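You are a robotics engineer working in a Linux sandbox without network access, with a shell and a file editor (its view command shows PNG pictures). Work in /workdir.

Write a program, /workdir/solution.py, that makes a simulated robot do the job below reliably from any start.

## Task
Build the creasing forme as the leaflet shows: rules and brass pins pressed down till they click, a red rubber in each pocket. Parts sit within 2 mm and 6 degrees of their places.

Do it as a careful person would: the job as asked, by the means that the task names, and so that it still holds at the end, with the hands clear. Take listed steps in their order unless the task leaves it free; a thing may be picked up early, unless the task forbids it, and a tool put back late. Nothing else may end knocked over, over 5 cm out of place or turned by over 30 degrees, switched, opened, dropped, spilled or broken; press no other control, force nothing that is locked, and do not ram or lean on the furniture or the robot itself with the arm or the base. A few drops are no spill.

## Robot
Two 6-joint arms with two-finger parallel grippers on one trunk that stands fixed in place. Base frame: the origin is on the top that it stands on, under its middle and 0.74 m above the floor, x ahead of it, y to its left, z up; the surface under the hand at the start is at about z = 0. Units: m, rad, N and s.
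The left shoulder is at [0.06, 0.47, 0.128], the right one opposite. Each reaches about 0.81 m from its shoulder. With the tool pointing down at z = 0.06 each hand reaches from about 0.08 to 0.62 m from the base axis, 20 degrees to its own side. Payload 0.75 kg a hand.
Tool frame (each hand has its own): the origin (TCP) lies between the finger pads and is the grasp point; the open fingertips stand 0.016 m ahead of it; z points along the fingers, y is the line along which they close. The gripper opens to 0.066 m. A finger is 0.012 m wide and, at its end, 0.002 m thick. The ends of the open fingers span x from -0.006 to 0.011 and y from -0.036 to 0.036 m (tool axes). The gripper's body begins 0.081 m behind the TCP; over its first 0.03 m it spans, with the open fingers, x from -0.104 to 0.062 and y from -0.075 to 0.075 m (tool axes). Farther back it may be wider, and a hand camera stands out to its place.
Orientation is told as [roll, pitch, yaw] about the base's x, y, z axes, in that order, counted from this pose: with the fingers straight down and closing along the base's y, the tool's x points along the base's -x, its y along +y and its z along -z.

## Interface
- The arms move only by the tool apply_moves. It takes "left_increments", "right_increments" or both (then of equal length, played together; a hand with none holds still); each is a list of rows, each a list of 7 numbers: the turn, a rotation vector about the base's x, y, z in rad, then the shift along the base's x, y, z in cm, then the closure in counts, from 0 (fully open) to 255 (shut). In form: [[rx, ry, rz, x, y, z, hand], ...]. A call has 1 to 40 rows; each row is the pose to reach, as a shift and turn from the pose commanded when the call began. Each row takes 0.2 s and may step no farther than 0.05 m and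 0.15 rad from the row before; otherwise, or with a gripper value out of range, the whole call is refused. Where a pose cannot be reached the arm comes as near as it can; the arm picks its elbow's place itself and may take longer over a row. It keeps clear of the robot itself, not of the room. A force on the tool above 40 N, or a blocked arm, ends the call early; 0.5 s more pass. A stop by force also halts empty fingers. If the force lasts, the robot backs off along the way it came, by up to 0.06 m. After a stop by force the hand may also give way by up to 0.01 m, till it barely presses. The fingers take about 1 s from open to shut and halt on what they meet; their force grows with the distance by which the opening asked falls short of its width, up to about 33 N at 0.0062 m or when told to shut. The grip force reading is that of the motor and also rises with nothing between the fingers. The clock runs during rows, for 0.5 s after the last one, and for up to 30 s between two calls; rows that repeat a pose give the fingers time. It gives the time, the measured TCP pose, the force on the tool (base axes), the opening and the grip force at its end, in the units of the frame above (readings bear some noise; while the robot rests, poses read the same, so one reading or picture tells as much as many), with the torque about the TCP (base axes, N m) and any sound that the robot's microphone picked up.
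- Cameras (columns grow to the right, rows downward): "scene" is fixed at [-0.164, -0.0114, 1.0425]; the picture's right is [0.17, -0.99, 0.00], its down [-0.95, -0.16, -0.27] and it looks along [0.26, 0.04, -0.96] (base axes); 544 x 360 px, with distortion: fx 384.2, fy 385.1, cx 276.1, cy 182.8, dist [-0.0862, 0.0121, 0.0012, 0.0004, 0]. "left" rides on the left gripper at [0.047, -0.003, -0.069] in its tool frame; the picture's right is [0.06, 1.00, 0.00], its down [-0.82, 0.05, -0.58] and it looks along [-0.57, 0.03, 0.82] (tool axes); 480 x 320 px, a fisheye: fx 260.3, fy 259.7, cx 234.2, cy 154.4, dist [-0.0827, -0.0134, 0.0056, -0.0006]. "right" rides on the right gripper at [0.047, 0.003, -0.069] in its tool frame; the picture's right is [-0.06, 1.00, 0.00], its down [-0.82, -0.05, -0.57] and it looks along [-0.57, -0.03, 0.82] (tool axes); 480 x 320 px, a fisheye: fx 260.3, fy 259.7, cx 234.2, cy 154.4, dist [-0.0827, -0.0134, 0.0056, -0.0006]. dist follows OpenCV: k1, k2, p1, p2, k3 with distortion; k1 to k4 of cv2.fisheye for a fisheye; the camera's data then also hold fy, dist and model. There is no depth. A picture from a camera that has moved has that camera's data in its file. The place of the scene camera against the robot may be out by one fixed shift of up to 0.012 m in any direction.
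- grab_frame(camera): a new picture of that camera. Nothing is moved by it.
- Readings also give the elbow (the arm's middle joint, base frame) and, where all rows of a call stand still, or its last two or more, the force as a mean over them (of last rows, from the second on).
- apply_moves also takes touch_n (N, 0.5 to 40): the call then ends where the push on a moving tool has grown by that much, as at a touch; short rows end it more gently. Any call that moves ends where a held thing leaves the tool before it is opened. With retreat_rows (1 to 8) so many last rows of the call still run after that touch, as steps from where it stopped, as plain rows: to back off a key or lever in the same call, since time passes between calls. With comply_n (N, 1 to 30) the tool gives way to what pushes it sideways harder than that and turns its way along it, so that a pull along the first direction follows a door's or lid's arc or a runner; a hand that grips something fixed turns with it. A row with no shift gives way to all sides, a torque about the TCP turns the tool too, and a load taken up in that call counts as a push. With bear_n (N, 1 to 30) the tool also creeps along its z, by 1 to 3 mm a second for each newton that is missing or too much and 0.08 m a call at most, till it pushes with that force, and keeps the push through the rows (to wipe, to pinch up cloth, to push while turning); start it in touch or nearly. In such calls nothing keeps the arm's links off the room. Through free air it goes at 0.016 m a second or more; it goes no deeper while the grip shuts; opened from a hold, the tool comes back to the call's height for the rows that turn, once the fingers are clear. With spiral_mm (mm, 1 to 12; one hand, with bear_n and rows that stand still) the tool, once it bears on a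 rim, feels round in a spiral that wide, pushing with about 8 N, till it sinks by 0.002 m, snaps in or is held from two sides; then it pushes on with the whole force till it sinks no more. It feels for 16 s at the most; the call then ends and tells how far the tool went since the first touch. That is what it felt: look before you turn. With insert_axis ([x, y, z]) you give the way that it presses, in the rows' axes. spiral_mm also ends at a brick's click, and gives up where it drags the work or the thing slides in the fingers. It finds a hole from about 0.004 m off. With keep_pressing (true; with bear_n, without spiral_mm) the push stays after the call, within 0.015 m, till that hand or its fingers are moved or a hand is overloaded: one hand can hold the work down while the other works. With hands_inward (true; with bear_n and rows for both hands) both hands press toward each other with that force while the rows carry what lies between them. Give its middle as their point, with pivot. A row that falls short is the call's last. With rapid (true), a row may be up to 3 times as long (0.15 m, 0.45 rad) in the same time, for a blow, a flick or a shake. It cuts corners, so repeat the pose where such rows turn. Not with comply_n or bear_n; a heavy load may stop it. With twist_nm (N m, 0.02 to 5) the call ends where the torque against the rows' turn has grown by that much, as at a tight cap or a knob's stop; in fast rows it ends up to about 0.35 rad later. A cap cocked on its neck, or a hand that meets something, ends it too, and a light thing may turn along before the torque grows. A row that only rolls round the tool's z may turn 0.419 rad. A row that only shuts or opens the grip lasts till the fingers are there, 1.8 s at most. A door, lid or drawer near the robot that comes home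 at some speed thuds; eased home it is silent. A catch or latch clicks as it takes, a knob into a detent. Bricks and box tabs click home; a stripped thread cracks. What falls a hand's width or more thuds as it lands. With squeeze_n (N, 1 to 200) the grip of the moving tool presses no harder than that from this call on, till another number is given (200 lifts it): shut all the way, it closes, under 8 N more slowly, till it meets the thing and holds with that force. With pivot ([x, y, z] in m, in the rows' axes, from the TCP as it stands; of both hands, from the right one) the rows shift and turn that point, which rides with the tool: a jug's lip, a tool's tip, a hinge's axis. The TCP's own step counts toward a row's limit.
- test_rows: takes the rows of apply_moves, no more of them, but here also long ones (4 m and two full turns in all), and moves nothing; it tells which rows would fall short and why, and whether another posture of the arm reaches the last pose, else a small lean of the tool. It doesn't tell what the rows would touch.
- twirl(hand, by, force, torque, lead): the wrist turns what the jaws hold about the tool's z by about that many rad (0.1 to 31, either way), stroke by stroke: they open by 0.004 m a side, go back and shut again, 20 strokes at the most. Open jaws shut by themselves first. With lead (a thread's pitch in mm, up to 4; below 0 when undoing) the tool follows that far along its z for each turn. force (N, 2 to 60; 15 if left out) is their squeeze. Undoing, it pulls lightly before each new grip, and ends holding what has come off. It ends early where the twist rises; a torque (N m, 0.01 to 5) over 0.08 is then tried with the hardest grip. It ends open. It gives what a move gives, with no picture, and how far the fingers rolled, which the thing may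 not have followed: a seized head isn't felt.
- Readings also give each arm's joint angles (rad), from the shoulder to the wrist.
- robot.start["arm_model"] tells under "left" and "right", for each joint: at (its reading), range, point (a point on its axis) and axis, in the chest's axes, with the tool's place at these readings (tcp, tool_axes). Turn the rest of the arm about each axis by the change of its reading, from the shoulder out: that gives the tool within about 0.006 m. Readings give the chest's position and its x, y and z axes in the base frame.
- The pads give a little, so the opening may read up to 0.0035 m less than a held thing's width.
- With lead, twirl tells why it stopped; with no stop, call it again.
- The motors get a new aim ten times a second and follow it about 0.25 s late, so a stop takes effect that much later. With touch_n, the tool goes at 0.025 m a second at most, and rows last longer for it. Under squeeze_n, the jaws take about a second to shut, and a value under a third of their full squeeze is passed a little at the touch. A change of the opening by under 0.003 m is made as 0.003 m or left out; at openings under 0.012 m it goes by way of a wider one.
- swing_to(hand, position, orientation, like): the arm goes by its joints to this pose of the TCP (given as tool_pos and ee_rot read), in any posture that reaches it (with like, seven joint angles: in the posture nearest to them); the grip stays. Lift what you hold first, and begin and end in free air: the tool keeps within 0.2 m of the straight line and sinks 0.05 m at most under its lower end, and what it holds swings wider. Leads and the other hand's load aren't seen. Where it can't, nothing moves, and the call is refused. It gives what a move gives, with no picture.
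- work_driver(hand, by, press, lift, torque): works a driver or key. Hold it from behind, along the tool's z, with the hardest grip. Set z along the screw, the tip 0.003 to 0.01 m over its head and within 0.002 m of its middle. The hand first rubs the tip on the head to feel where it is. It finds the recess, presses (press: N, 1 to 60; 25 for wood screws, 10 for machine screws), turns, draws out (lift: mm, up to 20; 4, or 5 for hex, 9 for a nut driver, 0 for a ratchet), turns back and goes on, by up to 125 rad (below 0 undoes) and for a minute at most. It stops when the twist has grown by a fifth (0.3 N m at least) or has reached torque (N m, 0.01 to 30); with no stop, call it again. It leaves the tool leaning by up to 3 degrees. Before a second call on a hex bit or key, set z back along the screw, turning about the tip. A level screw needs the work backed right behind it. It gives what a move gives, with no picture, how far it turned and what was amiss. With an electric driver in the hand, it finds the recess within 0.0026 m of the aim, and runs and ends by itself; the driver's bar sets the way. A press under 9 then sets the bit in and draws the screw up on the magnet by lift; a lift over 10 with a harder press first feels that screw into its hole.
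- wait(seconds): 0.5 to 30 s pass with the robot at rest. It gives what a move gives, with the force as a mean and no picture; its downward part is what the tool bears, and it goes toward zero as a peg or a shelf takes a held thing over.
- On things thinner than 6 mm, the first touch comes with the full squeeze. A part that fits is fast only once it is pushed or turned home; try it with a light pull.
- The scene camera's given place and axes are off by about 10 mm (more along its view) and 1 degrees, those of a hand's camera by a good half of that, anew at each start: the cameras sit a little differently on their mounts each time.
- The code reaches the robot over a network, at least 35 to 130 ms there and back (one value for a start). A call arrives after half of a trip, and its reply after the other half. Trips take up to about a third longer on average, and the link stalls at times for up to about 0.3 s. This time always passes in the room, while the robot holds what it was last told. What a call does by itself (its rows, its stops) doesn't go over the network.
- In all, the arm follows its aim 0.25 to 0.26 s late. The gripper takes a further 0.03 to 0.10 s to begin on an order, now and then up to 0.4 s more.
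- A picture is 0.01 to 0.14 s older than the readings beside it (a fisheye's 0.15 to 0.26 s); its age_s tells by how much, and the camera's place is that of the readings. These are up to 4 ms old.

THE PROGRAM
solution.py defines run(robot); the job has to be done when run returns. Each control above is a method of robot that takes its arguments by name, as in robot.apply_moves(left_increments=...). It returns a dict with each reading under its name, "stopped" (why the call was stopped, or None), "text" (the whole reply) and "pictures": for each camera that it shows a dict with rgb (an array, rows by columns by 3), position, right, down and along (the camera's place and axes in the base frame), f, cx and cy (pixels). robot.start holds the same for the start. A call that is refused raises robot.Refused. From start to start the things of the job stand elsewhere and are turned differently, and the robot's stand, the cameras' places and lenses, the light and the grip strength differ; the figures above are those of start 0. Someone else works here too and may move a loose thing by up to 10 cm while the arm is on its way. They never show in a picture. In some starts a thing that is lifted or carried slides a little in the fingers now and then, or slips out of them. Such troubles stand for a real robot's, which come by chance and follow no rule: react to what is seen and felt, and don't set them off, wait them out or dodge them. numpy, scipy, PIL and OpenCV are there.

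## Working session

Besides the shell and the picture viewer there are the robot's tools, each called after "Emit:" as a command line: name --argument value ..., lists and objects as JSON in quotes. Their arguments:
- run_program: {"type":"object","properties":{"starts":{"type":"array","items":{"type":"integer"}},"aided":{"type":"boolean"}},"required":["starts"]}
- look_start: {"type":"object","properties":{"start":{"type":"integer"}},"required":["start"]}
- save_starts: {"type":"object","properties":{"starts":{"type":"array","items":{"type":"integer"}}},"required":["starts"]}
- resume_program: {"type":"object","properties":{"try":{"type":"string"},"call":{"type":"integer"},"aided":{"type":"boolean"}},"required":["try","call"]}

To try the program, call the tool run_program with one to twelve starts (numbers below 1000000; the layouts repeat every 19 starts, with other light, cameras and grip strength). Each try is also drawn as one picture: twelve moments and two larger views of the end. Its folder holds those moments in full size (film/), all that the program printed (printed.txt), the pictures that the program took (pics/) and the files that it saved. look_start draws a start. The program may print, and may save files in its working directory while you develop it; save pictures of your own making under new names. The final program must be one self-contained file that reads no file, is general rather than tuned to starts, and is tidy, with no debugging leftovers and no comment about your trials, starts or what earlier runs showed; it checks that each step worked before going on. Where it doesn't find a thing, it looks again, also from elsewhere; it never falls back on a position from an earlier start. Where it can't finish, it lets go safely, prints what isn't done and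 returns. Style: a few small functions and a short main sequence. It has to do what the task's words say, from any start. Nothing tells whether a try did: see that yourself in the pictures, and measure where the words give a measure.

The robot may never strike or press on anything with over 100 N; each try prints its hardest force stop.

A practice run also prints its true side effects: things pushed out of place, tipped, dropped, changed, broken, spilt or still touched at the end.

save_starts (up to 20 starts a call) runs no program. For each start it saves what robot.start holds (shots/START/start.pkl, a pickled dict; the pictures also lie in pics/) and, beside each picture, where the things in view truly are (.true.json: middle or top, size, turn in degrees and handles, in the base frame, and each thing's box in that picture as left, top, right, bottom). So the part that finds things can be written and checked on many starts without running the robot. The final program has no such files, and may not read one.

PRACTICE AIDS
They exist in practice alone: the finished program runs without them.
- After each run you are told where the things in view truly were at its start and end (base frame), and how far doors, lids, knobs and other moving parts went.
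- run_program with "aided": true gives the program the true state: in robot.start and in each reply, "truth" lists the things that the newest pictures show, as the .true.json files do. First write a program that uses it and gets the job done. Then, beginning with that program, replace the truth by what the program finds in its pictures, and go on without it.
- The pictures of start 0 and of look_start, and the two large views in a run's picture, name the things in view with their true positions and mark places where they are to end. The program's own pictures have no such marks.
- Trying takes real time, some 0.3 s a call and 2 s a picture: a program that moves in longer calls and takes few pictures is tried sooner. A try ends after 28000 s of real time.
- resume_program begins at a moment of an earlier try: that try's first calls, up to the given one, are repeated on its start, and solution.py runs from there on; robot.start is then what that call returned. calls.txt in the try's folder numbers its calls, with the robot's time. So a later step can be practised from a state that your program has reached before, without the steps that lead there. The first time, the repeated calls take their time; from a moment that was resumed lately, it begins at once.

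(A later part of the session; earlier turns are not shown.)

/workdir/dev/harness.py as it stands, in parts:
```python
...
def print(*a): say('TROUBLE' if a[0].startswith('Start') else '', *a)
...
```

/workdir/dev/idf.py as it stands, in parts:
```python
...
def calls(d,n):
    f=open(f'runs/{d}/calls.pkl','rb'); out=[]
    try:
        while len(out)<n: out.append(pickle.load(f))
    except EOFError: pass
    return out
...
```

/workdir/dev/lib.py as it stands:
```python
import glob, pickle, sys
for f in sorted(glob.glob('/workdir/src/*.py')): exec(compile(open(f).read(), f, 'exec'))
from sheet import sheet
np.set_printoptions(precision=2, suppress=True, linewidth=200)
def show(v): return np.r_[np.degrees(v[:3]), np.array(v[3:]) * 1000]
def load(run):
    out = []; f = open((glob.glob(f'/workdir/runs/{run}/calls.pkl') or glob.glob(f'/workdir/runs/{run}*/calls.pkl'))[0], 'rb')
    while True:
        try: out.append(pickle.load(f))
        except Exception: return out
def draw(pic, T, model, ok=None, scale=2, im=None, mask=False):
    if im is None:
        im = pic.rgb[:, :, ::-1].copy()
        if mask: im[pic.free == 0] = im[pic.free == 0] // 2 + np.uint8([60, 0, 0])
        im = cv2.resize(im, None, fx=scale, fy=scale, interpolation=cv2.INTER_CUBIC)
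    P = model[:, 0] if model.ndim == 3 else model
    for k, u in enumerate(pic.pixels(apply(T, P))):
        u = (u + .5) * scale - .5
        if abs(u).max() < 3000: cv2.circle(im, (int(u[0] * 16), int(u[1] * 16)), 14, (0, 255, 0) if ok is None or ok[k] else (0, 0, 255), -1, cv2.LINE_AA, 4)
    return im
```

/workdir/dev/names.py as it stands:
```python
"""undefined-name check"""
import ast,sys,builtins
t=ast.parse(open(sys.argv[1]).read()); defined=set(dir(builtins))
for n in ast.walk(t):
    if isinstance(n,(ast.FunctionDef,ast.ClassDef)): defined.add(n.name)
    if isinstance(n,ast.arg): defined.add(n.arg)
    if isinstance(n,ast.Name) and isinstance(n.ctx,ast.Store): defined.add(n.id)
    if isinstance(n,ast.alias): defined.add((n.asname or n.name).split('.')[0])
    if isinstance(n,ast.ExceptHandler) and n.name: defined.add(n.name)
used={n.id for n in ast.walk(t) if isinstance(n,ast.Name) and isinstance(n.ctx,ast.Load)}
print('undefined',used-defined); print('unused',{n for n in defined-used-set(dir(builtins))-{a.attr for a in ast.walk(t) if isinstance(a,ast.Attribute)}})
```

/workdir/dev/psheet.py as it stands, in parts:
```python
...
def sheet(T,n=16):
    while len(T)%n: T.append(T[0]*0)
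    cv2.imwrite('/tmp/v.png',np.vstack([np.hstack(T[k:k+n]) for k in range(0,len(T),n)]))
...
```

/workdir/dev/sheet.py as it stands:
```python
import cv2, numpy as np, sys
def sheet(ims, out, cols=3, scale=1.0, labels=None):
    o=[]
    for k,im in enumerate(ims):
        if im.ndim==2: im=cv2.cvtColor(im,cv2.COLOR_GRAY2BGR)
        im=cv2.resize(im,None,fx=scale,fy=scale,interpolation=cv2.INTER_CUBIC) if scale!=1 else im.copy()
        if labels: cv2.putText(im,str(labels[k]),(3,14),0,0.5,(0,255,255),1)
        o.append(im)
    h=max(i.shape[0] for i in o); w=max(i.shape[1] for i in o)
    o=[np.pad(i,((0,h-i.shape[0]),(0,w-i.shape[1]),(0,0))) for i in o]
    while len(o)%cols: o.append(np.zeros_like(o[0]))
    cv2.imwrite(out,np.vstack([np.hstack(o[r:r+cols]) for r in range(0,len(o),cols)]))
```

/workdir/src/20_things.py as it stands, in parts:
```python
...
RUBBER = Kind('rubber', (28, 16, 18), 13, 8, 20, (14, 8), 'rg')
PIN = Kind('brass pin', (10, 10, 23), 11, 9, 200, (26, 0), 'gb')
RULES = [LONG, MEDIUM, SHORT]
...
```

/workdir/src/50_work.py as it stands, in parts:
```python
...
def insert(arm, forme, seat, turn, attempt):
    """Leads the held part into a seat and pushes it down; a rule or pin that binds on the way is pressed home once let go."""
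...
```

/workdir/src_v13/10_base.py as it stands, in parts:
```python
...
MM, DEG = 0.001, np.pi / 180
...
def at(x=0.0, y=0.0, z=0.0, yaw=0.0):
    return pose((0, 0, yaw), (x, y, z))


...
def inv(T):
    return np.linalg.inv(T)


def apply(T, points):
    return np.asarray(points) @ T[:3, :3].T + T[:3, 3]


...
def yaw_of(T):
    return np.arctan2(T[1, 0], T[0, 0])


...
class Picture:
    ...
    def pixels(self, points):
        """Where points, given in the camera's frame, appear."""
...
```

```bash
cd /workdir && grep -n "placed\|GAVE\|Starting\|^long\|^medium\|^short" runs/058_start3822/out.txt | cut -c1-200 | head -30; ls runs/058_start3822; grep "hold " runs/058_start3822/out.txt | head -40 | cut -c1-100
```

```text
28:long rule [('right', 0.1, 0, array([0., 0.]))] False 91.2
175:  GAVE UP at [0. 0.]
308:  GAVE UP at [-100.    0.]
442:  GAVE UP at [0. 0.]
574:  GAVE UP at [-100.    0.]
581:TROUBLE Starting afresh: the long rule does not go in.
583:long rule [('left', 0.8, 0, array([60.,  0.]))] True 47.0
590:TROUBLE Starting afresh: stopped in row 3 (left hand): the force on the tool passed its limit at 40 N (the readings are from after the stop); the commanded pose is now the measured one.
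592:long rule [('left', 0.9, 0, array([60.,  0.]))] True 837.6
599:TROUBLE Starting afresh: the long rule was not gripped.
635:long rule [('left', 3.2, 0, array([60.,  0.]))] True 899.7
668:  placed 0  long c [0.175, 0.1, 0.017] y90 t180 [0.005, 0.028] dz62.1
741:long rule [('left', 2.7, 0, array([60.,  0.]))] True 1054.7
771:  placed 0 snap long c [0.175, 0.1, 0.017] y90 t0 [0.005, 0.028] dz61.9
773:long rule [('right', 0.2, 0, array([-100.,    0.]))] True 1063.5
819:  placed 0  long c [0.175, -0.06, 0.018] y90 t1 [0.006, 0.03] dz63.2
835:long rule [('right', 0.2, 0, array([0., 0.]))] True 1182.5
877:  placed 0 snap long c [0.175, 0.04, 0.017] y90 t0 [0.005, 0.028] dz66.6
879:long rule [('right', 0.1, 0, array([-40.,   0.]))] True 1238.4
1024:  GAVE UP at [-40.   0.]
1054:  placed 0 snap long c [0.175, 0.0, 0.017] y-90 t0 [0.005, 0.028] dz62.4
1057:medium rule [('left', 5.1, 0, array([-70.,  85.]))] True 1475.3
1099:  placed 0 snap medium [0.09, -0.03, 0.017] y90 t0 [0.005, 0.028] dz61.4
1101:medium rule [('left', 1.9, 0, array([-70.,  47.]))] True 1535.7
1195:  placed 2  medium [0.128, -0.029, 0.022] y90 t13 [0.005, 0.04] dz58.9
1215:medium rule [('right', 0.0, 0, array([-70.,  47.]))] True 1679.4
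1258:  placed 0  medium [0.128, -0.03, 0.018] y90 t0 [0.006, 0.03] dz61.8
1273:medium rule [('left', 5.3, 0, array([ 30., -47.]))] True 1659.8
1315:  placed 0 snap medium [0.222, 0.07, 0.017] y90 t0 [0.005, 0.028] dz61.3
1317:medium rule [('left', 9.1, 0, array([ 30., -85.]))] True 1811.2
calls.pkl
calls.txt
film
film.png
out.txt
pics
printed.txt
solution.py
  hold 0.089 -5.8 0.0 long c [0.175, 0.047, 0.05] y-90 t0 [0.038, 0.062] dz19.2
  hold 0.09 0.4 0.0 long c [0.182, 0.047, 0.049] y-90 t0 [0.038, 0.061] dz19.1
  hold 0.064 -1.0 0.0 long c [0.181, 0.048, 0.053] y-90 t0 [0.041, 0.065] dz18.3
  hold 0.054 2.2 0.0 long c [0.182, 0.048, 0.053] y-91 t0 [0.041, 0.064] dz17.1
  hold 0.095 -4.0 0.0 long c [0.18, 0.047, 0.052] y-90 t0 [0.04, 0.064] dz20.2
  hold 0.051 1.2 0.0 long c [0.184, 0.047, 0.05] y-90 t0 [0.038, 0.062] dz21.1
  hold 0.044 -5.0 0.0 long c [0.183, 0.047, 0.05] y-90 t0 [0.038, 0.061] dz19.7
  hold 0.067 2.8 0.0 long c [0.188, -0.069, 0.051] y-91 t0 [0.04, 0.063] dz21.5
  hold 0.06 -4.8 0.0 long c [0.185, -0.069, 0.051] y-91 t0 [0.04, 0.063] dz20.8
  hold 0.064 0.6 0.0 long c [0.19, -0.069, 0.051] y-90 t0 [0.039, 0.063] dz20.9
  hold 0.058 5.6 0.0 long c [0.189, -0.068, 0.051] y-91 t0 [0.039, 0.063] dz20.6
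  hold 0.062 -3.6 0.0 long c [0.185, -0.067, 0.052] y-90 t1 [0.041, 0.064] dz20.4
  hold 0.087 -0.0 0.0 long c [0.188, -0.07, 0.052] y-90 t0 [0.04, 0.064] dz19.7
  hold 0.084 0.4 0.0 long c [0.188, -0.068, 0.051] y-90 t0 [0.04, 0.063] dz20.1
  hold 0.103 -1.0 0.0 long c [0.187, 0.047, 0.052] y-90 t0 [0.04, 0.063] dz18.8
  hold 0.09 -0.2 0.0 long c [0.189, 0.046, 0.051] y-90 t0 [0.039, 0.062] dz18.2
  hold 0.046 1.2 0.0 long c [0.188, 0.048, 0.051] y-90 t0 [0.039, 0.062] dz18.1
  hold 0.071 -1.2 0.0 long c [0.189, 0.047, 0.052] y-91 t0 [0.041, 0.064] dz18.8
  hold 0.091 -5.4 0.0 long c [0.189, 0.047, 0.052] y-90 t0 [0.04, 0.063] dz18.3
  hold 0.083 -0.4 0.0 long c [0.193, 0.048, 0.051] y-91 t0 [0.039, 0.062] dz18.7
  hold 0.059 1.2 0.0 long c [0.194, 0.048, 0.052] y-91 t0 [0.04, 0.064] dz19.3
  hold 0.1 -0.0 0.0 long c [0.192, -0.068, 0.052] y-90 t0 [0.04, 0.063] dz18.5
  hold 0.069 -0.0 0.0 long c [0.192, -0.068, 0.051] y-90 t0 [0.04, 0.063] dz19.0
  hold 0.077 -1.0 0.0 long c [0.192, -0.068, 0.051] y-90 t0 [0.04, 0.063] dz19.0
  hold 0.056 -6.0 0.0 long c [0.194, -0.068, 0.051] y-90 t0 [0.039, 0.063] dz18.2
  hold 0.076 -2.6 0.0 -
  hold 0.083 -0.0 0.0 long c [0.201, -0.069, 0.051] y-91 t0 [0.039, 0.062] dz20.0
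  hold 0.035 0.4 0.0 -
  hold 0.115 -2.2 0.0 long c [0.173, 0.108, 0.051] y90 t179 [0.039, 0.063] dz21.4
  hold 0.094 2.2 0.0 long c [0.177, 0.107, 0.051] y90 t0 [0.04, 0.063] dz19.3
  hold 0.032 -2.0 0.0 long c [0.175, -0.068, 0.051] y90 t0 [0.039, 0.063] dz19.4
  hold 0.07 -2.0 0.0 long c [0.175, 0.047, 0.053] y89 t0 [0.041, 0.064] dz18.8
  hold 0.07 -3.2 0.0 long c [0.177, -0.009, 0.051] y-91 t0 [0.039, 0.063] dz19.8
  hold 0.042 0.2 0.0 long c [0.18, -0.008, 0.051] y-90 t0 [0.039, 0.063] dz19.9
  hold 0.072 -0.2 0.0 long c [0.18, -0.009, 0.051] y-90 t0 [0.039, 0.062] dz19.0
  hold 0.057 -6.8 0.0 long c [0.18, -0.008, 0.052] y-91 t0 [0.04, 0.063] dz19.3
  hold 0.075 -2.2 0.0 long c [0.187, -0.008, 0.052] y-91 t0 [0.04, 0.063] dz19.3
  hold 0.045 6.6 0.0 long c [0.19, -0.009, 0.051] y-91 t0 [0.039, 0.063] dz20.3
  hold 0.066 -0.4 0.0 long c [0.181, -0.008, 0.051] y-91 t1 [0.039, 0.063] dz19.0
  hold 0.048 7.0 0.0 long c [0.185, -0.008, 0.051] y-90 t0 [0.04, 0.063] dz20.3
```

```bash
cd /workdir && ls dev; cat dev/mk.sh; cat dev/final.sh; cat dev/log*.py 2>/dev/null | head -120
```

```text
X0.pkl
an2.py
an3.py
an4.py
an5.py
att.py
att2.py
att3.py
ba1.py
ba2.py
ba3.py
body.py
calls.py
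cam.py
coarse.pkl
coarse.py
devi.py
drop.py
drop2.py
e10.py
e11.py
e12.py
e13.py
e14.py
e15.py
e16.py
e17.py
e18.py
e3.py
e4.py
e5.py
e6.py
e7.py
e8.py
e9.py
ends.py
ent.py
entab.py
entd.py
entr.py
f_T.pkl
final.sh
fing.py
fing2.py
fing3.py
fitv.py
fore.py
fr1.py
fr2.py
fr3.py
fs.py
fs2.py
glare.py
h2285.py
harness.py
ho.py
holdp.py
holds.py
holdt.py
holdv.py
hv.py
idf.py
idf2.py
kin.py
lean.py
lib.py
lo.py
lost.py
ly.py
main1.py
mk.sh
names.py
o.sh
pab.py
pd.pkl
pd.py
pe.py
pinab.py
pine.py
pine2.py
pinm.py
pins.py
pinst.py
pinv.py
prof.py
psheet.py
pst.py
pstat.py
pt.py
pv2.py
pway.py
qstat.py
rb.py
rb2.py
rub404.pkl
seq.py
sheet.py
slip.py
st.py
state.py
stg.py
strip.py
sub.py
sum.sh
surv.py
surv2.py
surv3.py
sw.py
sw2.py
t1.py
t2.py
t3.py
t4.py
t5.py
t6.py
t7.py
t8.py
track.py
xlib.py
xlib2.py
zoom.py
#!/bin/bash
cd /workdir; cat src/*.py dev/harness.py "$@" > solution.py; python3 -c "import ast;ast.parse(open('solution.py').read())"
#!/bin/bash
cd /workdir; cat src/*.py | grep -v -E '^\s*(say|note|checkpoint|brief)\(' > solution.py; python3 dev/names.py solution.py; wc -l solution.py; awk 'length>140' solution.py | wc -l
```

```bash
cd /workdir && cat src/10_base.py src/20_things.py
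```

```text
"""Builds the creasing forme: long, medium and short rules, then rubbers, then brass pins."""
from collections import namedtuple
from contextlib import suppress
from itertools import product

import cv2
import numpy as np
from scipy import ndimage
from scipy.optimize import least_squares
from scipy.spatial.transform import Rotation

MM, DEG = 0.001, np.pi / 180


class Trouble(Exception):
    """A step did not work out."""


# ---------------------------------------------------------------- poses (4 x 4 matrices)

def pose(turn=(0, 0, 0), shift=(0, 0, 0)):
    T = np.eye(4)
    T[:3, :3] = Rotation.from_rotvec(turn).as_matrix()
    T[:3, 3] = shift
    return T


def at(x=0.0, y=0.0, z=0.0, yaw=0.0):
    return pose((0, 0, yaw), (x, y, z))


def from_axes(axes, origin):
    u, _, v = np.linalg.svd(np.array(axes, float).T)
    T = at(*origin)
    T[:3, :3] = u @ v
    return T


def inv(T):
    return np.linalg.inv(T)


def apply(T, points):
    return np.asarray(points) @ T[:3, :3].T + T[:3, 3]


def gap(start, end):
    """The turn and the shift, in the outer frame, that lead from one pose to another."""
    turn = Rotation.from_matrix(end[:3, :3] @ start[:3, :3].T).as_rotvec()
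    return np.r_[turn, end[:3, 3] - start[:3, 3]]


def moved(T, step):
    out = pose(step[:3]) @ T
    out[:3, 3] = T[:3, 3] + step[3:]
    return out


def yaw_of(T):
    return np.arctan2(T[1, 0], T[0, 0])


def unit(v):
    return v / (np.linalg.norm(v, axis=-1, keepdims=True) + 1e-12)


DOWN = pose((0, np.pi, 0))


# ---------------------------------------------------------------- pictures

class Picture:
    def __init__(self, data):
        self.rgb = data['rgb']
        self.pose = from_axes([data['right'], data['down'], data['along']], data['position'])
        self.focal = np.array([data['f'], data.get('fy', data['f'])])
        self.centre = np.array([data['cx'], data['cy']])
        self.dist = np.array(data.get('dist', np.zeros(5)), float)
        self.fisheye = data.get('model') == 'fisheye'
        linear = cv2.GaussianBlur((self.rgb.astype(np.float32) / 255) ** 2.2, (0, 0), 0.6)
        self.light = linear[..., 0]
        self.warmth, self.redness = linear @ np.float32([1, 0, -1]), linear @ np.float32([1, -1.6, 0])
        self.free, self.share = np.ones(self.rgb.shape[:2], np.uint8), 0

    def pixels(self, points):
        """Where points, given in the camera's frame, appear."""
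        k = self.dist
        if self.fisheye:
            r = np.hypot(points[..., 0], points[..., 1]) + 1e-12
            t = np.minimum(np.arctan2(r, points[..., 2]), 1.5)
            flat = points[..., :2] * (t * np.polyval([*k[3::-1], 1], t * t) / r)[..., None]
        else:
            x, y = np.moveaxis(points[..., :2] / np.maximum(points[..., 2:], 1e-3), -1, 0)
            r2 = np.minimum(x * x + y * y, 2)
            gain = np.polyval([k[4], k[1], k[0], 1], r2)
            flat = np.stack([x * gain + 2 * k[2] * x * y + k[3] * (r2 + 2 * x * x),
                             y * gain + 2 * k[3] * x * y + k[2] * (r2 + 2 * y * y)], -1)
        return flat * self.focal + self.centre

    def ground(self, pixel, height):
        """The point at this height that a pixel shows."""
        ray = np.r_[(pixel - self.centre) / self.focal, 1]
        for _ in range(30):
            ray[:2] += (pixel - self.pixels(ray)) / self.focal
        ray = self.pose[:3, :3] @ ray
        return self.pose[:3, 3] + ray * (height - self.pose[2, 3]) / min(ray[2], -1e-3)

    def log_colour(self):
        return np.moveaxis(np.log(cv2.GaussianBlur(np.float32(self.rgb), (0, 0), 0.6) + 10), -1, 0)

    def sample(self, image, pixels, outside=0.0):
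        return ndimage.map_coordinates(image, [pixels[..., 1], pixels[..., 0]], order=1, cval=outside)

    def hide(self, pixels, margin=4):
        outline = [np.int32(np.clip(pixels, -2000, 2000))]
        cv2.fillPoly(self.free, outline, 0)
        cv2.polylines(self.free, outline, True, 0, 2 * margin)


# ---------------------------------------------------------------- fitting edge models
# An edge model is an array of samples: a point, the edge's direction, and the way to its brighter side.

def edge(a, b, brighter, step=3 * MM, trim=1 * MM):
    a, b = np.array(a, float), np.array(b, float)
    length = np.linalg.norm(b - a)
    count = max(1, int((length - 2 * trim) / step))
    along = trim + (np.arange(count) + 0.5) / count * (length - 2 * trim)
    return np.array([[a + unit(b - a) * s, unit(b - a), brighter] for s in along])


def rectangle(T, length, width, sign=1, step=3 * MM):
    """The rim of a dark patch in the plane z = 0 of T, or with sign -1 of a bright one."""
    corners = apply(T, np.array([[1, -1, 0], [1, 1, 0], [-1, 1, 0], [-1, -1, 0]]) * [length / 2, width / 2, 0])
    return np.vstack([edge(a, b, sign * np.cross(unit(b - a), T[:3, 2]), step)
                      for a, b in zip(corners, np.roll(corners, -1, 0))])


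def circle(T, radius, sign=1):
    angles = np.arange(20) * np.pi / 10
    out = np.c_[np.cos(angles), np.sin(angles), 0 * angles] @ T[:3, :3].T
    return np.stack([T[:3, 3] + radius * out, np.cross(T[:3, 2], out), sign * out], 1)


def outline(corners, T):
    """The outline of a bright convex body with these corners, at the pose T in the camera's frame."""
    seen = apply(T, corners)
    hull = corners[cv2.convexHull(np.float32(seen[:, :2] / seen[:, 2:]), returnPoints=False)[:, 0]]
    eye, parts = inv(T)[:3, 3], []
    for a, b in zip(hull, np.roll(hull, -1, 0)):
        across = unit(np.cross(b - a, a - eye))
        parts.append(edge(a, b, across * np.sign(across @ (corners.mean(0) - a)), 1 * MM, 0.1 * np.linalg.norm(b - a)))
    return np.vstack(parts)


def find_edges(pic, image, T, model, reach, contrast=0.012):
    """Searches across each sample for a step up in the image; gives its place, normal, and what was in view and found."""
    points = apply(T, model[:, 0])
    here = pic.pixels(points)
    along, bright = (pic.pixels(points + 1e-4 * model[:, k] @ T[:3, :3].T) - here for k in (1, 2))
    along = unit(along)
    normal = np.c_[-along[:, 1], along[:, 0]]
    normal *= np.sign((normal * bright).sum(1))[:, None]
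    offsets = np.arange(-reach - 1, reach + 1.1, 0.5)
    line = here[:, None] + normal[:, None] * offsets[:, None]
    profile = sum(pic.sample(image, line + k * along[:, None], np.nan) for k in (-1, 0, 1)) / 3
    slope, offsets = np.nan_to_num(profile[:, 2:] - profile[:, :-2]), offsets[1:-1]
    peak = (slope[:, 1:-1] >= slope[:, :-2]) & (slope[:, 1:-1] >= slope[:, 2:])
    best = 1 + np.argmax(peak * slope[:, 1:-1] * np.exp(-0.5 * (offsets[1:-1] / reach) ** 2), 1)
    a, b, c = (slope[np.arange(len(best)), best + k] for k in (-1, 0, 1))
    found = here + normal * (offsets[best] + np.clip(0.25 * (a - c) / (a - 2 * b + c - 1e-9), -0.25, 0.25))[:, None]
    in_view = pic.sample(pic.free, here) > 0
    return found, normal, in_view, in_view & (b >= a) & (b >= c) & (b > contrast) & (pic.sample(pic.free, found) > 0)


Fit = namedtuple('Fit', 'pose hits seen share')


def fit_pose(pic, image, guess, model, doubt, reaches=(8, 5, 3, 2), centre=None):
    """Pose of a model in the camera's frame. The guess is in doubt by these turns and shifts in the frame centre."""
    T, total = guess, np.zeros(6)
    centre = at(z=0.1) if centre is None else centre
    prior = np.diag(1 / np.array(doubt) ** 2)
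    for reach in reaches:
        found, normal, in_view, good = find_edges(pic, image, T, model, reach)
        for _ in range(4):
            points = apply(T, model[:, 0])
            here = pic.pixels(points)
            miss = ((here - found) * normal).sum(1)
            slope = np.stack([((pic.pixels(points + 1e-6 * e) - here) * normal).sum(1) / 1e-6 for e in centre[:3, :3].T], 1)
            J = np.c_[np.cross(apply(inv(centre), points), slope), slope]
            weight = good / (1 + (miss / (0.35 * reach)) ** 2) ** 2 / reach
            step = -np.linalg.solve(J.T @ (J * weight[:, None]) + prior, J.T @ (weight * miss) + prior @ total)
            T, total = centre @ pose(step[:3], step[3:]) @ inv(centre) @ T, total + step
    hits = good & (abs(miss) < 1)
    return Fit(T, hits, in_view.sum(), hits.sum() / max(in_view.sum(), 30))


def fit_outline(pic, image, guess, corners, doubt, reaches):
    """Pose of a bright convex body, whose outline is drawn anew once it is roughly found."""
    for reach in (reaches, reaches[-2:]):
        fit = fit_pose(pic, image, guess, outline(corners, guess), doubt, reach, guess)
        guess = fit.pose
    return fit


def doubt_of(turn, shift):
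    return np.r_[np.broadcast_to(turn, 3) * DEG, np.broadcast_to(shift, 3) * MM]


# ---------------------------------------------------------------- the things, as the leaflet and the racks have them

class Kind:
    """A kind of part. Its own frame has the origin in the middle of its top and x along its length.
    Its tint is the colour that it has more of than the wood has, and the one that it has less of."""

    def __init__(self, name, size, proud, grip_depth, squeeze, tilt, tint):
        self.name, self.squeeze, self.tilt, self.tint = name, squeeze, np.array(tilt) * DEG, ['rgb'.index(c) for c in tint]
        self.size, self.proud, self.grip_depth = np.array(size) * MM, proud * MM, grip_depth * MM
        self.corners = np.array([[x, y, z] for x in (-0.5, 0.5) for y in (-0.5, 0.5) for z in (0, -1)]) * self.size
        self.face = pose((-np.pi / 2, 0, 0), self.size * [0, 0.5, -0.5])


LONG = Kind('long rule', (84, 3, 23), 11, 9, 200, (12, 6), 'bg')
MEDIUM = Kind('medium rule', (54, 3, 23), 11, 9, 200, (10, 8), 'bg')
SHORT = Kind('short rule', (34, 3, 23), 11, 9, 200, (10, 10), 'bg')
RUBBER = Kind('rubber', (28, 16, 18), 13, 8, 20, (14, 8), 'rg')
PIN = Kind('brass pin', (10, 10, 23), 11, 9, 200, (26, 0), 'gb')
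RULES = [LONG, MEDIUM, SHORT]
PIN.corners = np.array([[r * np.cos(a), r * np.sin(a), -z] for a in np.arange(24) * np.pi / 12
                        for r, z in ((4.2, 0), (5, 0.8), (5, 22.2), (4.2, 23))]) * MM
BOARD_TOP, RACK_PROUD = 18 * MM, 14.4 * MM


class Seat:
    """A slot, pocket or hole, or a spot where a part stands: its middle on the board's top, with x along its length."""

    def __init__(self, kind, x, y, yaw=0, proud=None, full=False):
        self.kind, self.pose = kind, at(x * MM, y * MM, 0, yaw * DEG)
        self.full, self.fast, self.high, self.goal = full, False, 0, self
        self.top = self.pose @ at(z=kind.proud if proud is None else proud)
        outward = 1 if self.pose[:3, 3] @ self.pose[:3, 1] > 0 else -1
        self.beside = self.pose @ {RUBBER: at(x=22 * MM), PIN: at(y=14 * MM)}.get(kind, at(y=8 * MM * outward))


class Board:
    """The forme or a rack. Each arm keeps its own idea of where the board's top lies, which stays near its anchor if it has one."""

    def __init__(self, name, size, seats, fixed=False):
        self.name, self.size, self.seats, self.fixed = name, np.array(size) * MM, seats, fixed
        self.pose, self.anchor, self.spots, self.mishap, self.retrieved = {}, {}, [], None, []

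    def seats_for(self, kind):
        return [seat for seat in self.seats if seat.kind is kind]

    def place_for(self, arm):
        return self.pose.get(arm, next(iter(self.pose.values())))

    def model(self):
        parts = [rectangle(at(), *self.size, sign=-1, step=4 * MM)]
        for seat in self.seats:
            length, width, _ = seat.kind.size
            play = 0.9 * MM if seat.kind is RUBBER else 0.4 * MM
            if seat.full and seat.kind in RULES:
                parts.append(rectangle(seat.top, length, width - 0.4 * MM))
            elif not seat.full:
                parts.append(circle(seat.pose, width / 2) if seat.kind is PIN else rectangle(seat.pose, length + play, width + play))
        return np.vstack(parts)

    def fit(self, pic, guess, doubt, reaches):
        return fit_pose(pic, pic.warmth, guess, self.model(), doubt, reaches)


class LooseRubber(Board):
    """A rubber that stands on the top: a board with one seat, known by its outline."""
    least, variants = 0.55, [at(yaw=yaw * DEG) for yaw in range(0, 180, 20)]

    def __init__(self):
        super().__init__('rubber', (28, 16), [Seat(RUBBER, 0, 0, proud=0, full=True)])

    def spot(self, pic):
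        return spot_rubbers(pic)

    def fit(self, pic, guess, doubt, reaches):
        return fit_outline(pic, pic.redness, guess, RUBBER.corners, doubt * [0.2, 0.2, 4, 1, 1, 0.3], reaches)


class LyingRule(Board):
    """A rule that has fallen near a place: a board as large as its face, known by its outline."""
    least, variants = 0.65, [at(z=3 * MM), at(z=-14 * MM)]

    def __init__(self, kind, place):
        super().__init__(f'fallen {kind.name}', kind.size[::2] / MM, [])
        self.kind, self.place = kind, place

    def spot(self, pic):
        return [T for T in spot_boards(pic, self.size, steel=True) if np.linalg.norm(gap(T, self.place)[3:]) < 0.14]

    def fit(self, pic, guess, doubt, reaches):
        middle = pic.pixels(apply(guess, np.linspace([-0.3, 0, 0], [0.3, 0, 0], 9) * self.size[0]))
        change = np.array([channel - np.median(pic.sample(channel, middle)) for channel in pic.log_colour()])
        steely = -np.tanh(7 * change.std(0) + 1.6 * np.maximum(-change.mean(0) - 0.6, 0)) / 3
        return fit_outline(pic, steely, guess, apply(inv(self.kind.face), self.kind.corners), doubt * [0.7, 1, 2, 1, 1, 1.5], reaches)


def make_boards():
    forme = Board('forme', (270, 216),
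                  [Seat(LONG, x, 0, 90) for x in (60, 0, -40, -100)]
                  + [Seat(MEDIUM, x, y) for x, y in ((-70, 85), (-70, 47), (30, -85), (30, -47))]
                  + [Seat(SHORT, x, y) for x in (-20, 80) for y in (47, -47)]
                  + [Seat(RUBBER, x, 0, 90) for x in (-70, -20, 30, 80)]
                  + [Seat(PIN, x, y) for x, y in ((119, 18), (100, -88), (-85, -88))], fixed=True)
    rows = (-54, -18, 18, 54)
    long_rack = Board('rack of long rules', (149, 149), [Seat(LONG, x, 22, 90, RACK_PROUD, True) for x in rows]
                      + [Seat(PIN, x, -54, 0, RACK_PROUD, True) for x in (-45, 0, 45)])
    short_rack = Board('rack of short rules', (149, 149),
                       [Seat(kind, x, y, 0, RACK_PROUD, True) for kind, x in ((MEDIUM, -32), (SHORT, 42)) for y in rows])
    return forme, [long_rack, short_rack]


# Outer, end and inner edge of a finger (tool frame, y from its pad), each with the way off the finger.
FINGER = np.array([[[6.3, 2.2, 15], [11.45, 14.45, -12], [0, 1000, 0]],
                   [[5, -0.2, 16], [-4, -0.1, 16.35], [0, -1000, 0]],
                   [[-5.6, 0.3, 12], [-22.9, 5.15, -35], [0, -1000, 0]]]) * MM
FINGERTIP = 16 * MM
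HAND = np.array([[x, y, -81] for x in (-104, 62) for y in (-75, 75)]) * MM


def finger_model(opening):
    return np.vstack([edge((a + [0, opening / 2, 0]) * mirror, (b + [0, opening / 2, 0]) * mirror, off * mirror, 1 * MM, 0)
                      for mirror in np.array([[1, 1, 1], [1, -1, 1]]) for a, b, off in FINGER])


def finger_outline(opening, side):
    corners = np.array([[16, 90, -26], [16, 25, -25], [6.3, 0, 17], [-5, 0, 17], [-40, 9, -70], [-40, 90, -70]]) * MM
    corners = (corners + [0, opening / 2, 0]) * [1, side, 1]
    return np.vstack([np.linspace(a, b, 8) for a, b in zip(corners, np.roll(corners, -1, 0))])
```

```bash
cd /workdir && cat dev/harness.py | head -90; echo ------; cat dev/holdv.py; echo -----; cat dev/holds.py; echo ----; cat dev/holdt.py; ls runs/058_start3822/pics | head -5; ls runs/058_start3822/pics | wc -l
```

```text
import pickle as _pk, time as _tm
_print = print
_OUT = open('out.txt', 'w')
def say(*a):
    with np.printoptions(precision=2, suppress=True, linewidth=220): _print(*a, file=_OUT, flush=True)
def show(v): return np.r_[np.degrees(v[:3]), np.array(v[3:]) * 1000]
class Spy:
    def __init__(s, robot):
        s._r = robot; s.start = robot.start; s.Refused = robot.Refused; s.f = open('calls.pkl', 'wb'); s.n = 0
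        _pk.dump(('start', {}, robot.start), s.f)
    def __getattr__(s, name):
        def call(**kw):
            r = getattr(s._r, name)(**kw); s.n += 1; _pk.dump((name, kw, r), s.f); s.f.flush(); return r
        return call
def note(**kw):
    kw = {k: (dict(v._asdict()) if hasattr(v, '_asdict') else v) for k, v in kw.items()}
    _pk.dump(('note', kw, None), SPY[0].f); SPY[0].f.flush()
SPY = []
def spy(robot):
    SPY.append(Spy(robot)); return SPY[0]

def checkpoint(arms, boards, **more):
    st = dict(n=SPY[0].n + BASE[0], arms=[{k: v for k, v in a.__dict__.items() if k not in ('robot', 'reply', 'other', 'load')} | dict(load=a.load and a.load.name) for a in arms],
              boards=[dict(pose={a.side: T for a, T in b.pose.items()}, anchor={a.side: T for a, T in b.anchor.items()}, full=[s.full for s in b.seats], fast=[s.fast for s in b.seats]) for b in boards], more=more)
    note(what='checkpoint', state=st); say('checkpoint', st['n'])
BASE = [0]
def restore(robot):
    import base64
    st = _pk.loads(base64.b64decode(STATE)); BASE[0] = st['n']
    arms = []
    for d in st['arms']:
        a = Arm.__new__(Arm); a.failed_at = []; a.turned = d['want']; a.__dict__.update(d); a.robot = robot; a.reply = {}; arms.append(a)
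        a.load = {k.name: k for k in RULES + [PIN, RUBBER]}.get(d['load'])
    arms[0].other, arms[1].other = arms[1], arms[0]
    forme, racks = make_boards()
    for b, d in zip([forme] + racks, st['boards']):
        b.pose = {a: d['pose'][a.side] for a in arms if a.side in d['pose']}
        b.anchor = {a: d.get('anchor', d['pose'])[a.side] for a in arms if b.fixed}
        for s, f, g in zip(b.seats, d['full'], d.get('fast', d['full'])): s.full = f; s.fast = g and b.fixed
    return arms, forme, racks, st['more']
def truth_near(arm, p=None):
    T = [t for t in arm.reply.get('truth', []) if 'holder' not in t['name']]
    if not T: return ''
    p = arm.tool[:3, 3] - [0, 0, .02] if p is None else p
    t = min(T, key=lambda t: np.linalg.norm(t['centre'] - p))
    if np.linalg.norm(t['centre'] - p) > .03: return '-'
    return '%s %s y%d t%d %s dz%.1f' % (t['name'][:6], t['centre'], t['yaw'], t['tilt'], t['foot_top_z'], 1000 * (arm.tool[2, 3] - t['centre'][2]))
def brief(arm):
    t = ' | '.join(l for l in arm.reply['text'].split('\n') if not l.startswith(('left_', 'right_', 'chest', 'left joints', 'right joints', 'truth', 'clock', 'stops so far', 'head pan')))
    if t: say('    *', arm.reply['clock'], t)
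def truth_all(arm, kind):
    return [(t['centre'], t['yaw'], t['tilt'], t['foot_top_z']) for t in arm.reply.get('truth', []) if kind.name.split()[0] in t['name'] and 'holder' not in t['name']]
def final_truth(arms):
    T = arms[0].robot.grab_frame(camera='scene').get('truth', [])
    return ' '.join('%s:%d/%d' % (t['name'][:2], t['foot_top_z'][1] * 1000, t['tilt']) for t in T if 'holder' not in t['name'])
def truth_lost(arm, kind):
    arm.robot.wait(seconds=0.5)
    T = arm.robot.grab_frame(camera=arm.side).get('truth', [])
    return arm.tool[:3, 3], [(t['centre'], t['yaw'], t['tilt'], t['foot_top_z']) for t in T if kind.name.split()[0] in t['name'] and 'holder' not in t['name']]

def print(*a): say('TROUBLE' if a[0].startswith('Start') else '', *a)
def _init(self, m): Exception.__init__(self, m); say('  failed', m)
Trouble.__init__ = _init
_run = run
def run(robot):
    robot = spy(robot)
    if 'STATE' not in globals(): return _run(robot)
    arms, forme, racks = restore(robot)[:3]
    for kind in RULES + [RUBBER, PIN]:
        if not all(s.fast for s in forme.seats_for(kind)) and not fit_all(arms, forme, racks, kind): break
    clear_away(arms)
    say('END', [s.kind.name for s in forme.seats if not s.fast], final_truth(arms))
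------
"""holdv.py RUN KINDWORD k k k -> v/a.png: hold pictures, guess (red) and fit (green)"""
import sys; sys.path.insert(0,'/workdir/dev')
from lib import *
import pickle
K={k.name:k for k in RULES+[PIN,RUBBER]}
want=[int(a) for a in sys.argv[3:]]; ims=[]; lab=[]; c=-1
f=open(glob.glob(f'/workdir/runs/{sys.argv[1]}/calls.pkl')[0],'rb')
while c<max(want):
    n,k,r=pickle.load(f)
    if n=='grab_frame': last=r['pictures'][k['camera']]
    if n=='note' and k['what']=='hold' and sys.argv[2] in k['load']:
        c+=1
        if c in want:
            pic=Picture(last); kind=K[k['load']]; H=inv(k['camera'])@k['held']; T=k['fit']['pose']
            top=kind.corners[kind.corners[:,2]==0]
            im=draw(pic,H,top,np.zeros(len(top),bool),4); im=draw(pic,T,top,None,4,im)
            u=pic.pixels(apply(T,np.array([[0,0,0]])))[0]*4; x0=int(u[0])-190; y0=max(0,int(u[1])-330)
            ims.append(im[y0:y0+800,x0:x0+380]); lab.append(c)
sheet(ims,'/workdir/v/a.png',len(ims),1,lab)
-----
"""collects the hold pictures of runs -> dev/holds.pkl"""
import sys; sys.path.insert(0,'/workdir/dev')
from lib import *
import pickle
out=[]
for p in sorted(sum([glob.glob(f'/workdir/runs/{r}*/calls.pkl') for r in sys.argv[1:]],[])):
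    f=open(p,'rb'); c=0; prev=None
    while True:
        try: n,k,r=pickle.load(f)
        except Exception: break
        if n=='grab_frame': last=r['pictures'][k['camera']]
        if n=='note' and k['what']=='hold':
            c+=1
            if 'rule' in k['load'] and c%2==0 and sum(o['run']==p for o in out)<22:
                out.append(dict(run=p,pic=last,kind=k['load'],H=inv(k['camera'])@k['held'],T=k['fit']['pose'],hits=k['fit']['hits'].sum()))
pickle.dump(out,open('/workdir/dev/holds.pkl','wb')); print(len(out))
----
"""holdt.py RUN KINDWORD : new check_hold against the old result and the truth"""
import sys; sys.path.insert(0,'/workdir/dev')
import lib; from lib import *
K={k.name:k for k in RULES+[PIN,RUBBER]}
LOG=[]; lib.say=lambda *a: LOG.append(a); lib.note=lambda **k:0; lib.truth_near=lambda a:''
class A: pass
rows=[]
for d in sorted(glob.glob(f'/workdir/runs/{sys.argv[1]}*')):
    L=load(d.split('/')[-1]); i=-1
    end=[r for n,k,r in L if n=='grab_frame'][-1]['truth']
    longs=[t for t in end if t['name'].startswith('long c')]
    for n,k,r in L:
        if n!='note': i+=1
        if n=='grab_frame': last=r['pictures'][k['camera']]; truth=r.get('truth',[])
        if n=='note' and k['what']=='sight': S=k
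        if n=='note' and k['what']=='hold' and sys.argv[2] in k['load']:
            a=A(); a.load=K[k['load']]; a.held=k['held']; a.camera=k['camera']; check_hold(a,Picture(last))
            F=S['pic']@S['fit']['pose']; yaw=np.round(yaw_of(F)/(np.pi/2))*np.pi/2
            ys=[t['centre'][1] for t in longs]; cy=(min(ys)+max(ys))/2+20*MM*np.sin(yaw)
            tool=at(longs[0]['centre'][0],cy,0.0175,yaw)@inv(S['fit']['pose'])@inv(k['camera'])
            T=[t for t in truth if sys.argv[2] in t['name'] and 'holder' not in t['name']]
            if not T: continue
            t=min(T,key=lambda t:np.linalg.norm(t['centre']-tool[:3,3]))
            if np.linalg.norm(t['centre']-tool[:3,3])>.04: continue
            e=[]
            for H in (k['camera']@k['fit']['pose'],a.held):
                W=tool@H; c=apply(W,[0,0,-a.load.size[2]/2]); lev=np.cross(tool[:3,1],[0,0,1])
                e+=[(c-t['centre'])@lev/MM,np.degrees(np.arccos(W[2,2]))]
            rows.append([int(d.split('start')[1]),i,*e,t['tilt'],*LOG[-1][1:4]])
R=np.array(rows); print(len(R),'x err old rms %.2f max %.1f, new mean %.2f rms %.2f max %.1f'%(R[:,2].std(),abs(R[:,2]).max(),R[:,4].mean(),R[:,4].std(),abs(R[:,4]).max()))
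print('start call | old x, tilt | new x, tilt | true tilt | step slide swing')
for r in R:
    if len(sys.argv)>3 or abs(r[4])>1.5 or (sys.argv[2]=='pin' and abs(r[5]-r[6])>4): print(' '.join('%6.1f'%x if j!=7 else '%.2f'%x for j,x in enumerate(r)))
000_left.json
000_left.png
000_right.json
000_right.png
000_scene.json
1860
```

```bash
cd /workdir && cat dev/lib.py | head -70; python3 dev/holdv.py 058_start3822 long 0 1 2 3 4 && echo ok
```

```text
import glob, pickle, sys
for f in sorted(glob.glob('/workdir/src/*.py')): exec(compile(open(f).read(), f, 'exec'))
from sheet import sheet
np.set_printoptions(precision=2, suppress=True, linewidth=200)
def show(v): return np.r_[np.degrees(v[:3]), np.array(v[3:]) * 1000]
def load(run):
    out = []; f = open((glob.glob(f'/workdir/runs/{run}/calls.pkl') or glob.glob(f'/workdir/runs/{run}*/calls.pkl'))[0], 'rb')
    while True:
        try: out.append(pickle.load(f))
        except Exception: return out
def draw(pic, T, model, ok=None, scale=2, im=None, mask=False):
    if im is None:
        im = pic.rgb[:, :, ::-1].copy()
        if mask: im[pic.free == 0] = im[pic.free == 0] // 2 + np.uint8([60, 0, 0])
        im = cv2.resize(im, None, fx=scale, fy=scale, interpolation=cv2.INTER_CUBIC)
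    P = model[:, 0] if model.ndim == 3 else model
    for k, u in enumerate(pic.pixels(apply(T, P))):
        u = (u + .5) * scale - .5
        if abs(u).max() < 3000: cv2.circle(im, (int(u[0] * 16), int(u[1] * 16)), 14, (0, 255, 0) if ok is None or ok[k] else (0, 0, 255), -1, cv2.LINE_AA, 4)
    return im
ok
```

View /workdir/v/a.png

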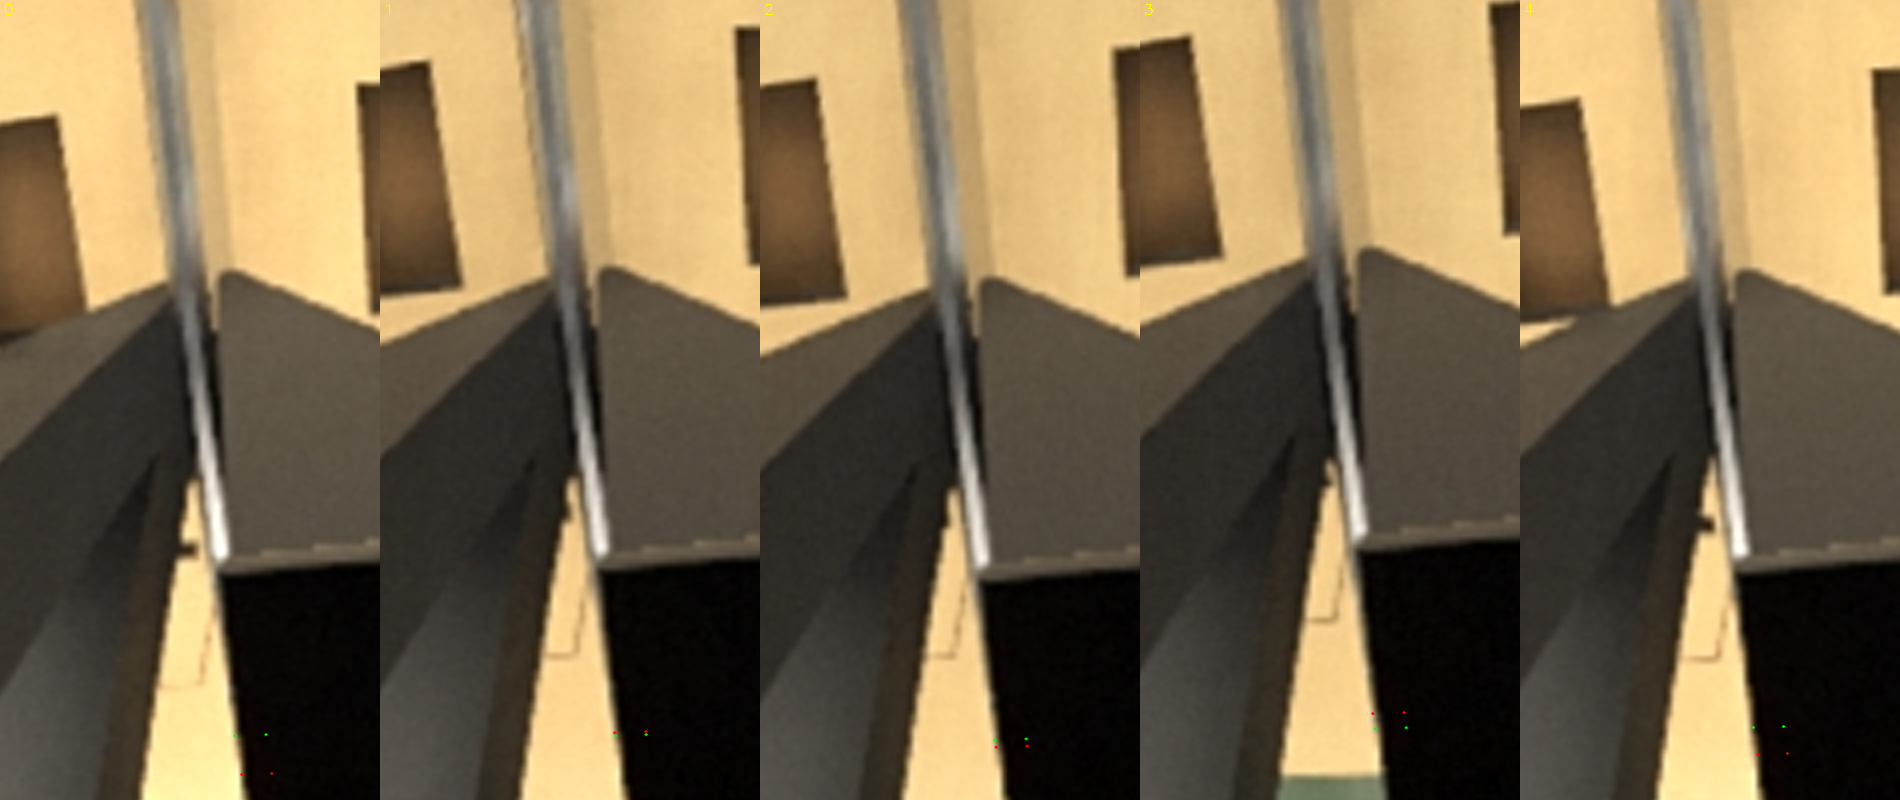

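```bash
cd /workdir && cat > dev/holdw.py <<'EOF'
"""holdw.py RUN KINDWORD k k k -> v/a.png: whole height of hold pictures, guess (red) and fit (green)"""
import sys; sys.path.insert(0,'/workdir/dev')
from lib import *
import pickle
K={k.name:k for k in RULES+[PIN,RUBBER]}
want=[int(a) for a in sys.argv[3:]]; ims=[]; lab=[]; c=-1
f=open(glob.glob(f'/workdir/runs/{sys.argv[1]}/calls.pkl')[0],'rb')
while c<max(want):
    n,k,r=pickle.load(f)
    if n=='grab_frame': last=r['pictures'][k['camera']]
    if n=='note' and k['what']=='hold' and sys.argv[2] in k['load']:
        c+=1
        if c in want:
            pic=Picture(last); kind=K[k['load']]; H=inv(k['camera'])@k['held']; T=k['fit']['pose']
            top=kind.corners[kind.corners[:,2]==0]
            im=draw(pic,H,top,np.zeros(len(top),bool),3); im=draw(pic,T,top,None,3,im)
            u=pic.pixels(apply(T,np.array([[0,0,0]])))[0]*3; x0=int(u[0])-130
            ims.append(im[:,x0:x0+260]); lab.append(c)
sheet(ims,'/workdir/v/a.png',len(ims),1,lab)
EOF
python3 dev/holdw.py 058_start3822 long 0 1 4 6 12 20 && echo ok
```

```text
ok
```

View /workdir/v/a.png

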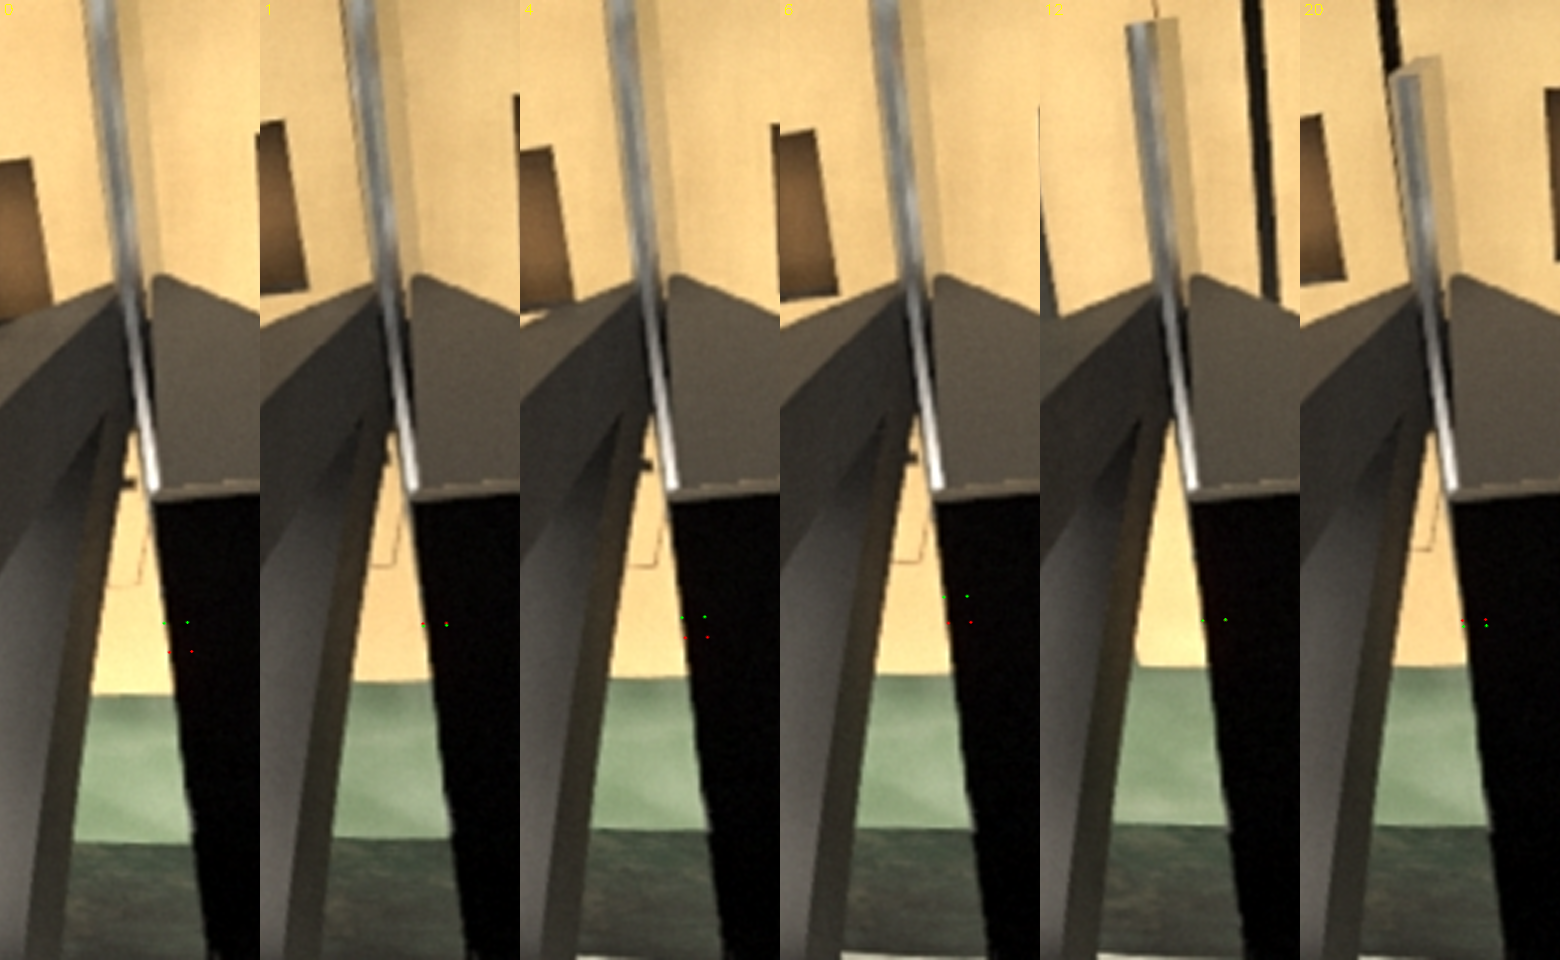

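```bash
cd /workdir && cat > dev/holdc.py <<'EOF'
"""holdc.py RUN... : collects rule/rubber hold pictures with the true slide -> dev/holdc.pkl"""
import sys; sys.path.insert(0,'/workdir/dev')
import lib; from lib import *
K={k.name:k for k in RULES+[PIN,RUBBER]}
out=[]
for d in sorted(sum([glob.glob(f'/workdir/runs/{r}_*') for r in sys.argv[1:]],[])):
    L=load(d.split('/')[-1])
    end=[r for n,k,r in L if n=='grab_frame'][-1].get('truth')
    if not end: continue
    longs=[t for t in end if t['name'].startswith('long c')]
    if len(longs)<4: print('skip',d); continue
    cnt={}
    for n,k,r in L:
        if n=='grab_frame': last=r['pictures'][k['camera']]; truth=r.get('truth',[]); cam=k['camera']
        if n=='note' and k['what']=='sight': S=k
        if n=='note' and k['what']=='hold' and 'pin' not in k['load']:
            kind=K[k['load']]; word=k['load'].split()[0]
            F=S['pic']@S['fit']['pose']; yaw=np.round(yaw_of(F)/(np.pi/2))*np.pi/2
            ys=[t['centre'][1] for t in longs]; cy=(min(ys)+max(ys))/2+20*MM*np.sin(yaw)
            tool=at(longs[0]['centre'][0],cy,0.0175,yaw)@inv(S['fit']['pose'])@inv(k['camera'])
            T=[t for t in truth if word in t['name'] and 'holder' not in t['name']]
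            if not T: continue
            t=min(T,key=lambda t:np.linalg.norm(t['centre']-tool[:3,3]))
            if np.linalg.norm(t['centre']-tool[:3,3])>.04: continue
            cnt[word]=cnt.get(word,0)+1
            if cnt[word]>9: continue
            out.append(dict(run=d.split('/')[-1],cam=cam,pic=last,kind=k['load'],held=k['held'],camera=k['camera'],tool=tool,centre=np.array(t['centre']),n=cnt[word]-1))
pickle.dump(out,open('/workdir/dev/holdc.pkl','wb')); print(len(out))
EOF
ls -d runs/0[45]*/ | cut -c6-8 | sort | uniq -c | tr '\n' ' '; df -h /workdir | tail -1; time python3 dev/holdc.py 054 058 051 050 2>&1 | tail
```

```text
      1 040       1 041       6 042       6 043      12 044       4 045       4 046      12 047      12 048       6 049       4 050      12 051      12 052       5 053      12 054       8 055       8 056       7 057      12 058 /dev/vda        252G   44G   38G  54% /
skip /workdir/runs/054_start3808
765
real	0m16.796s
user	0m11.404s
sys	0m4.655s
```

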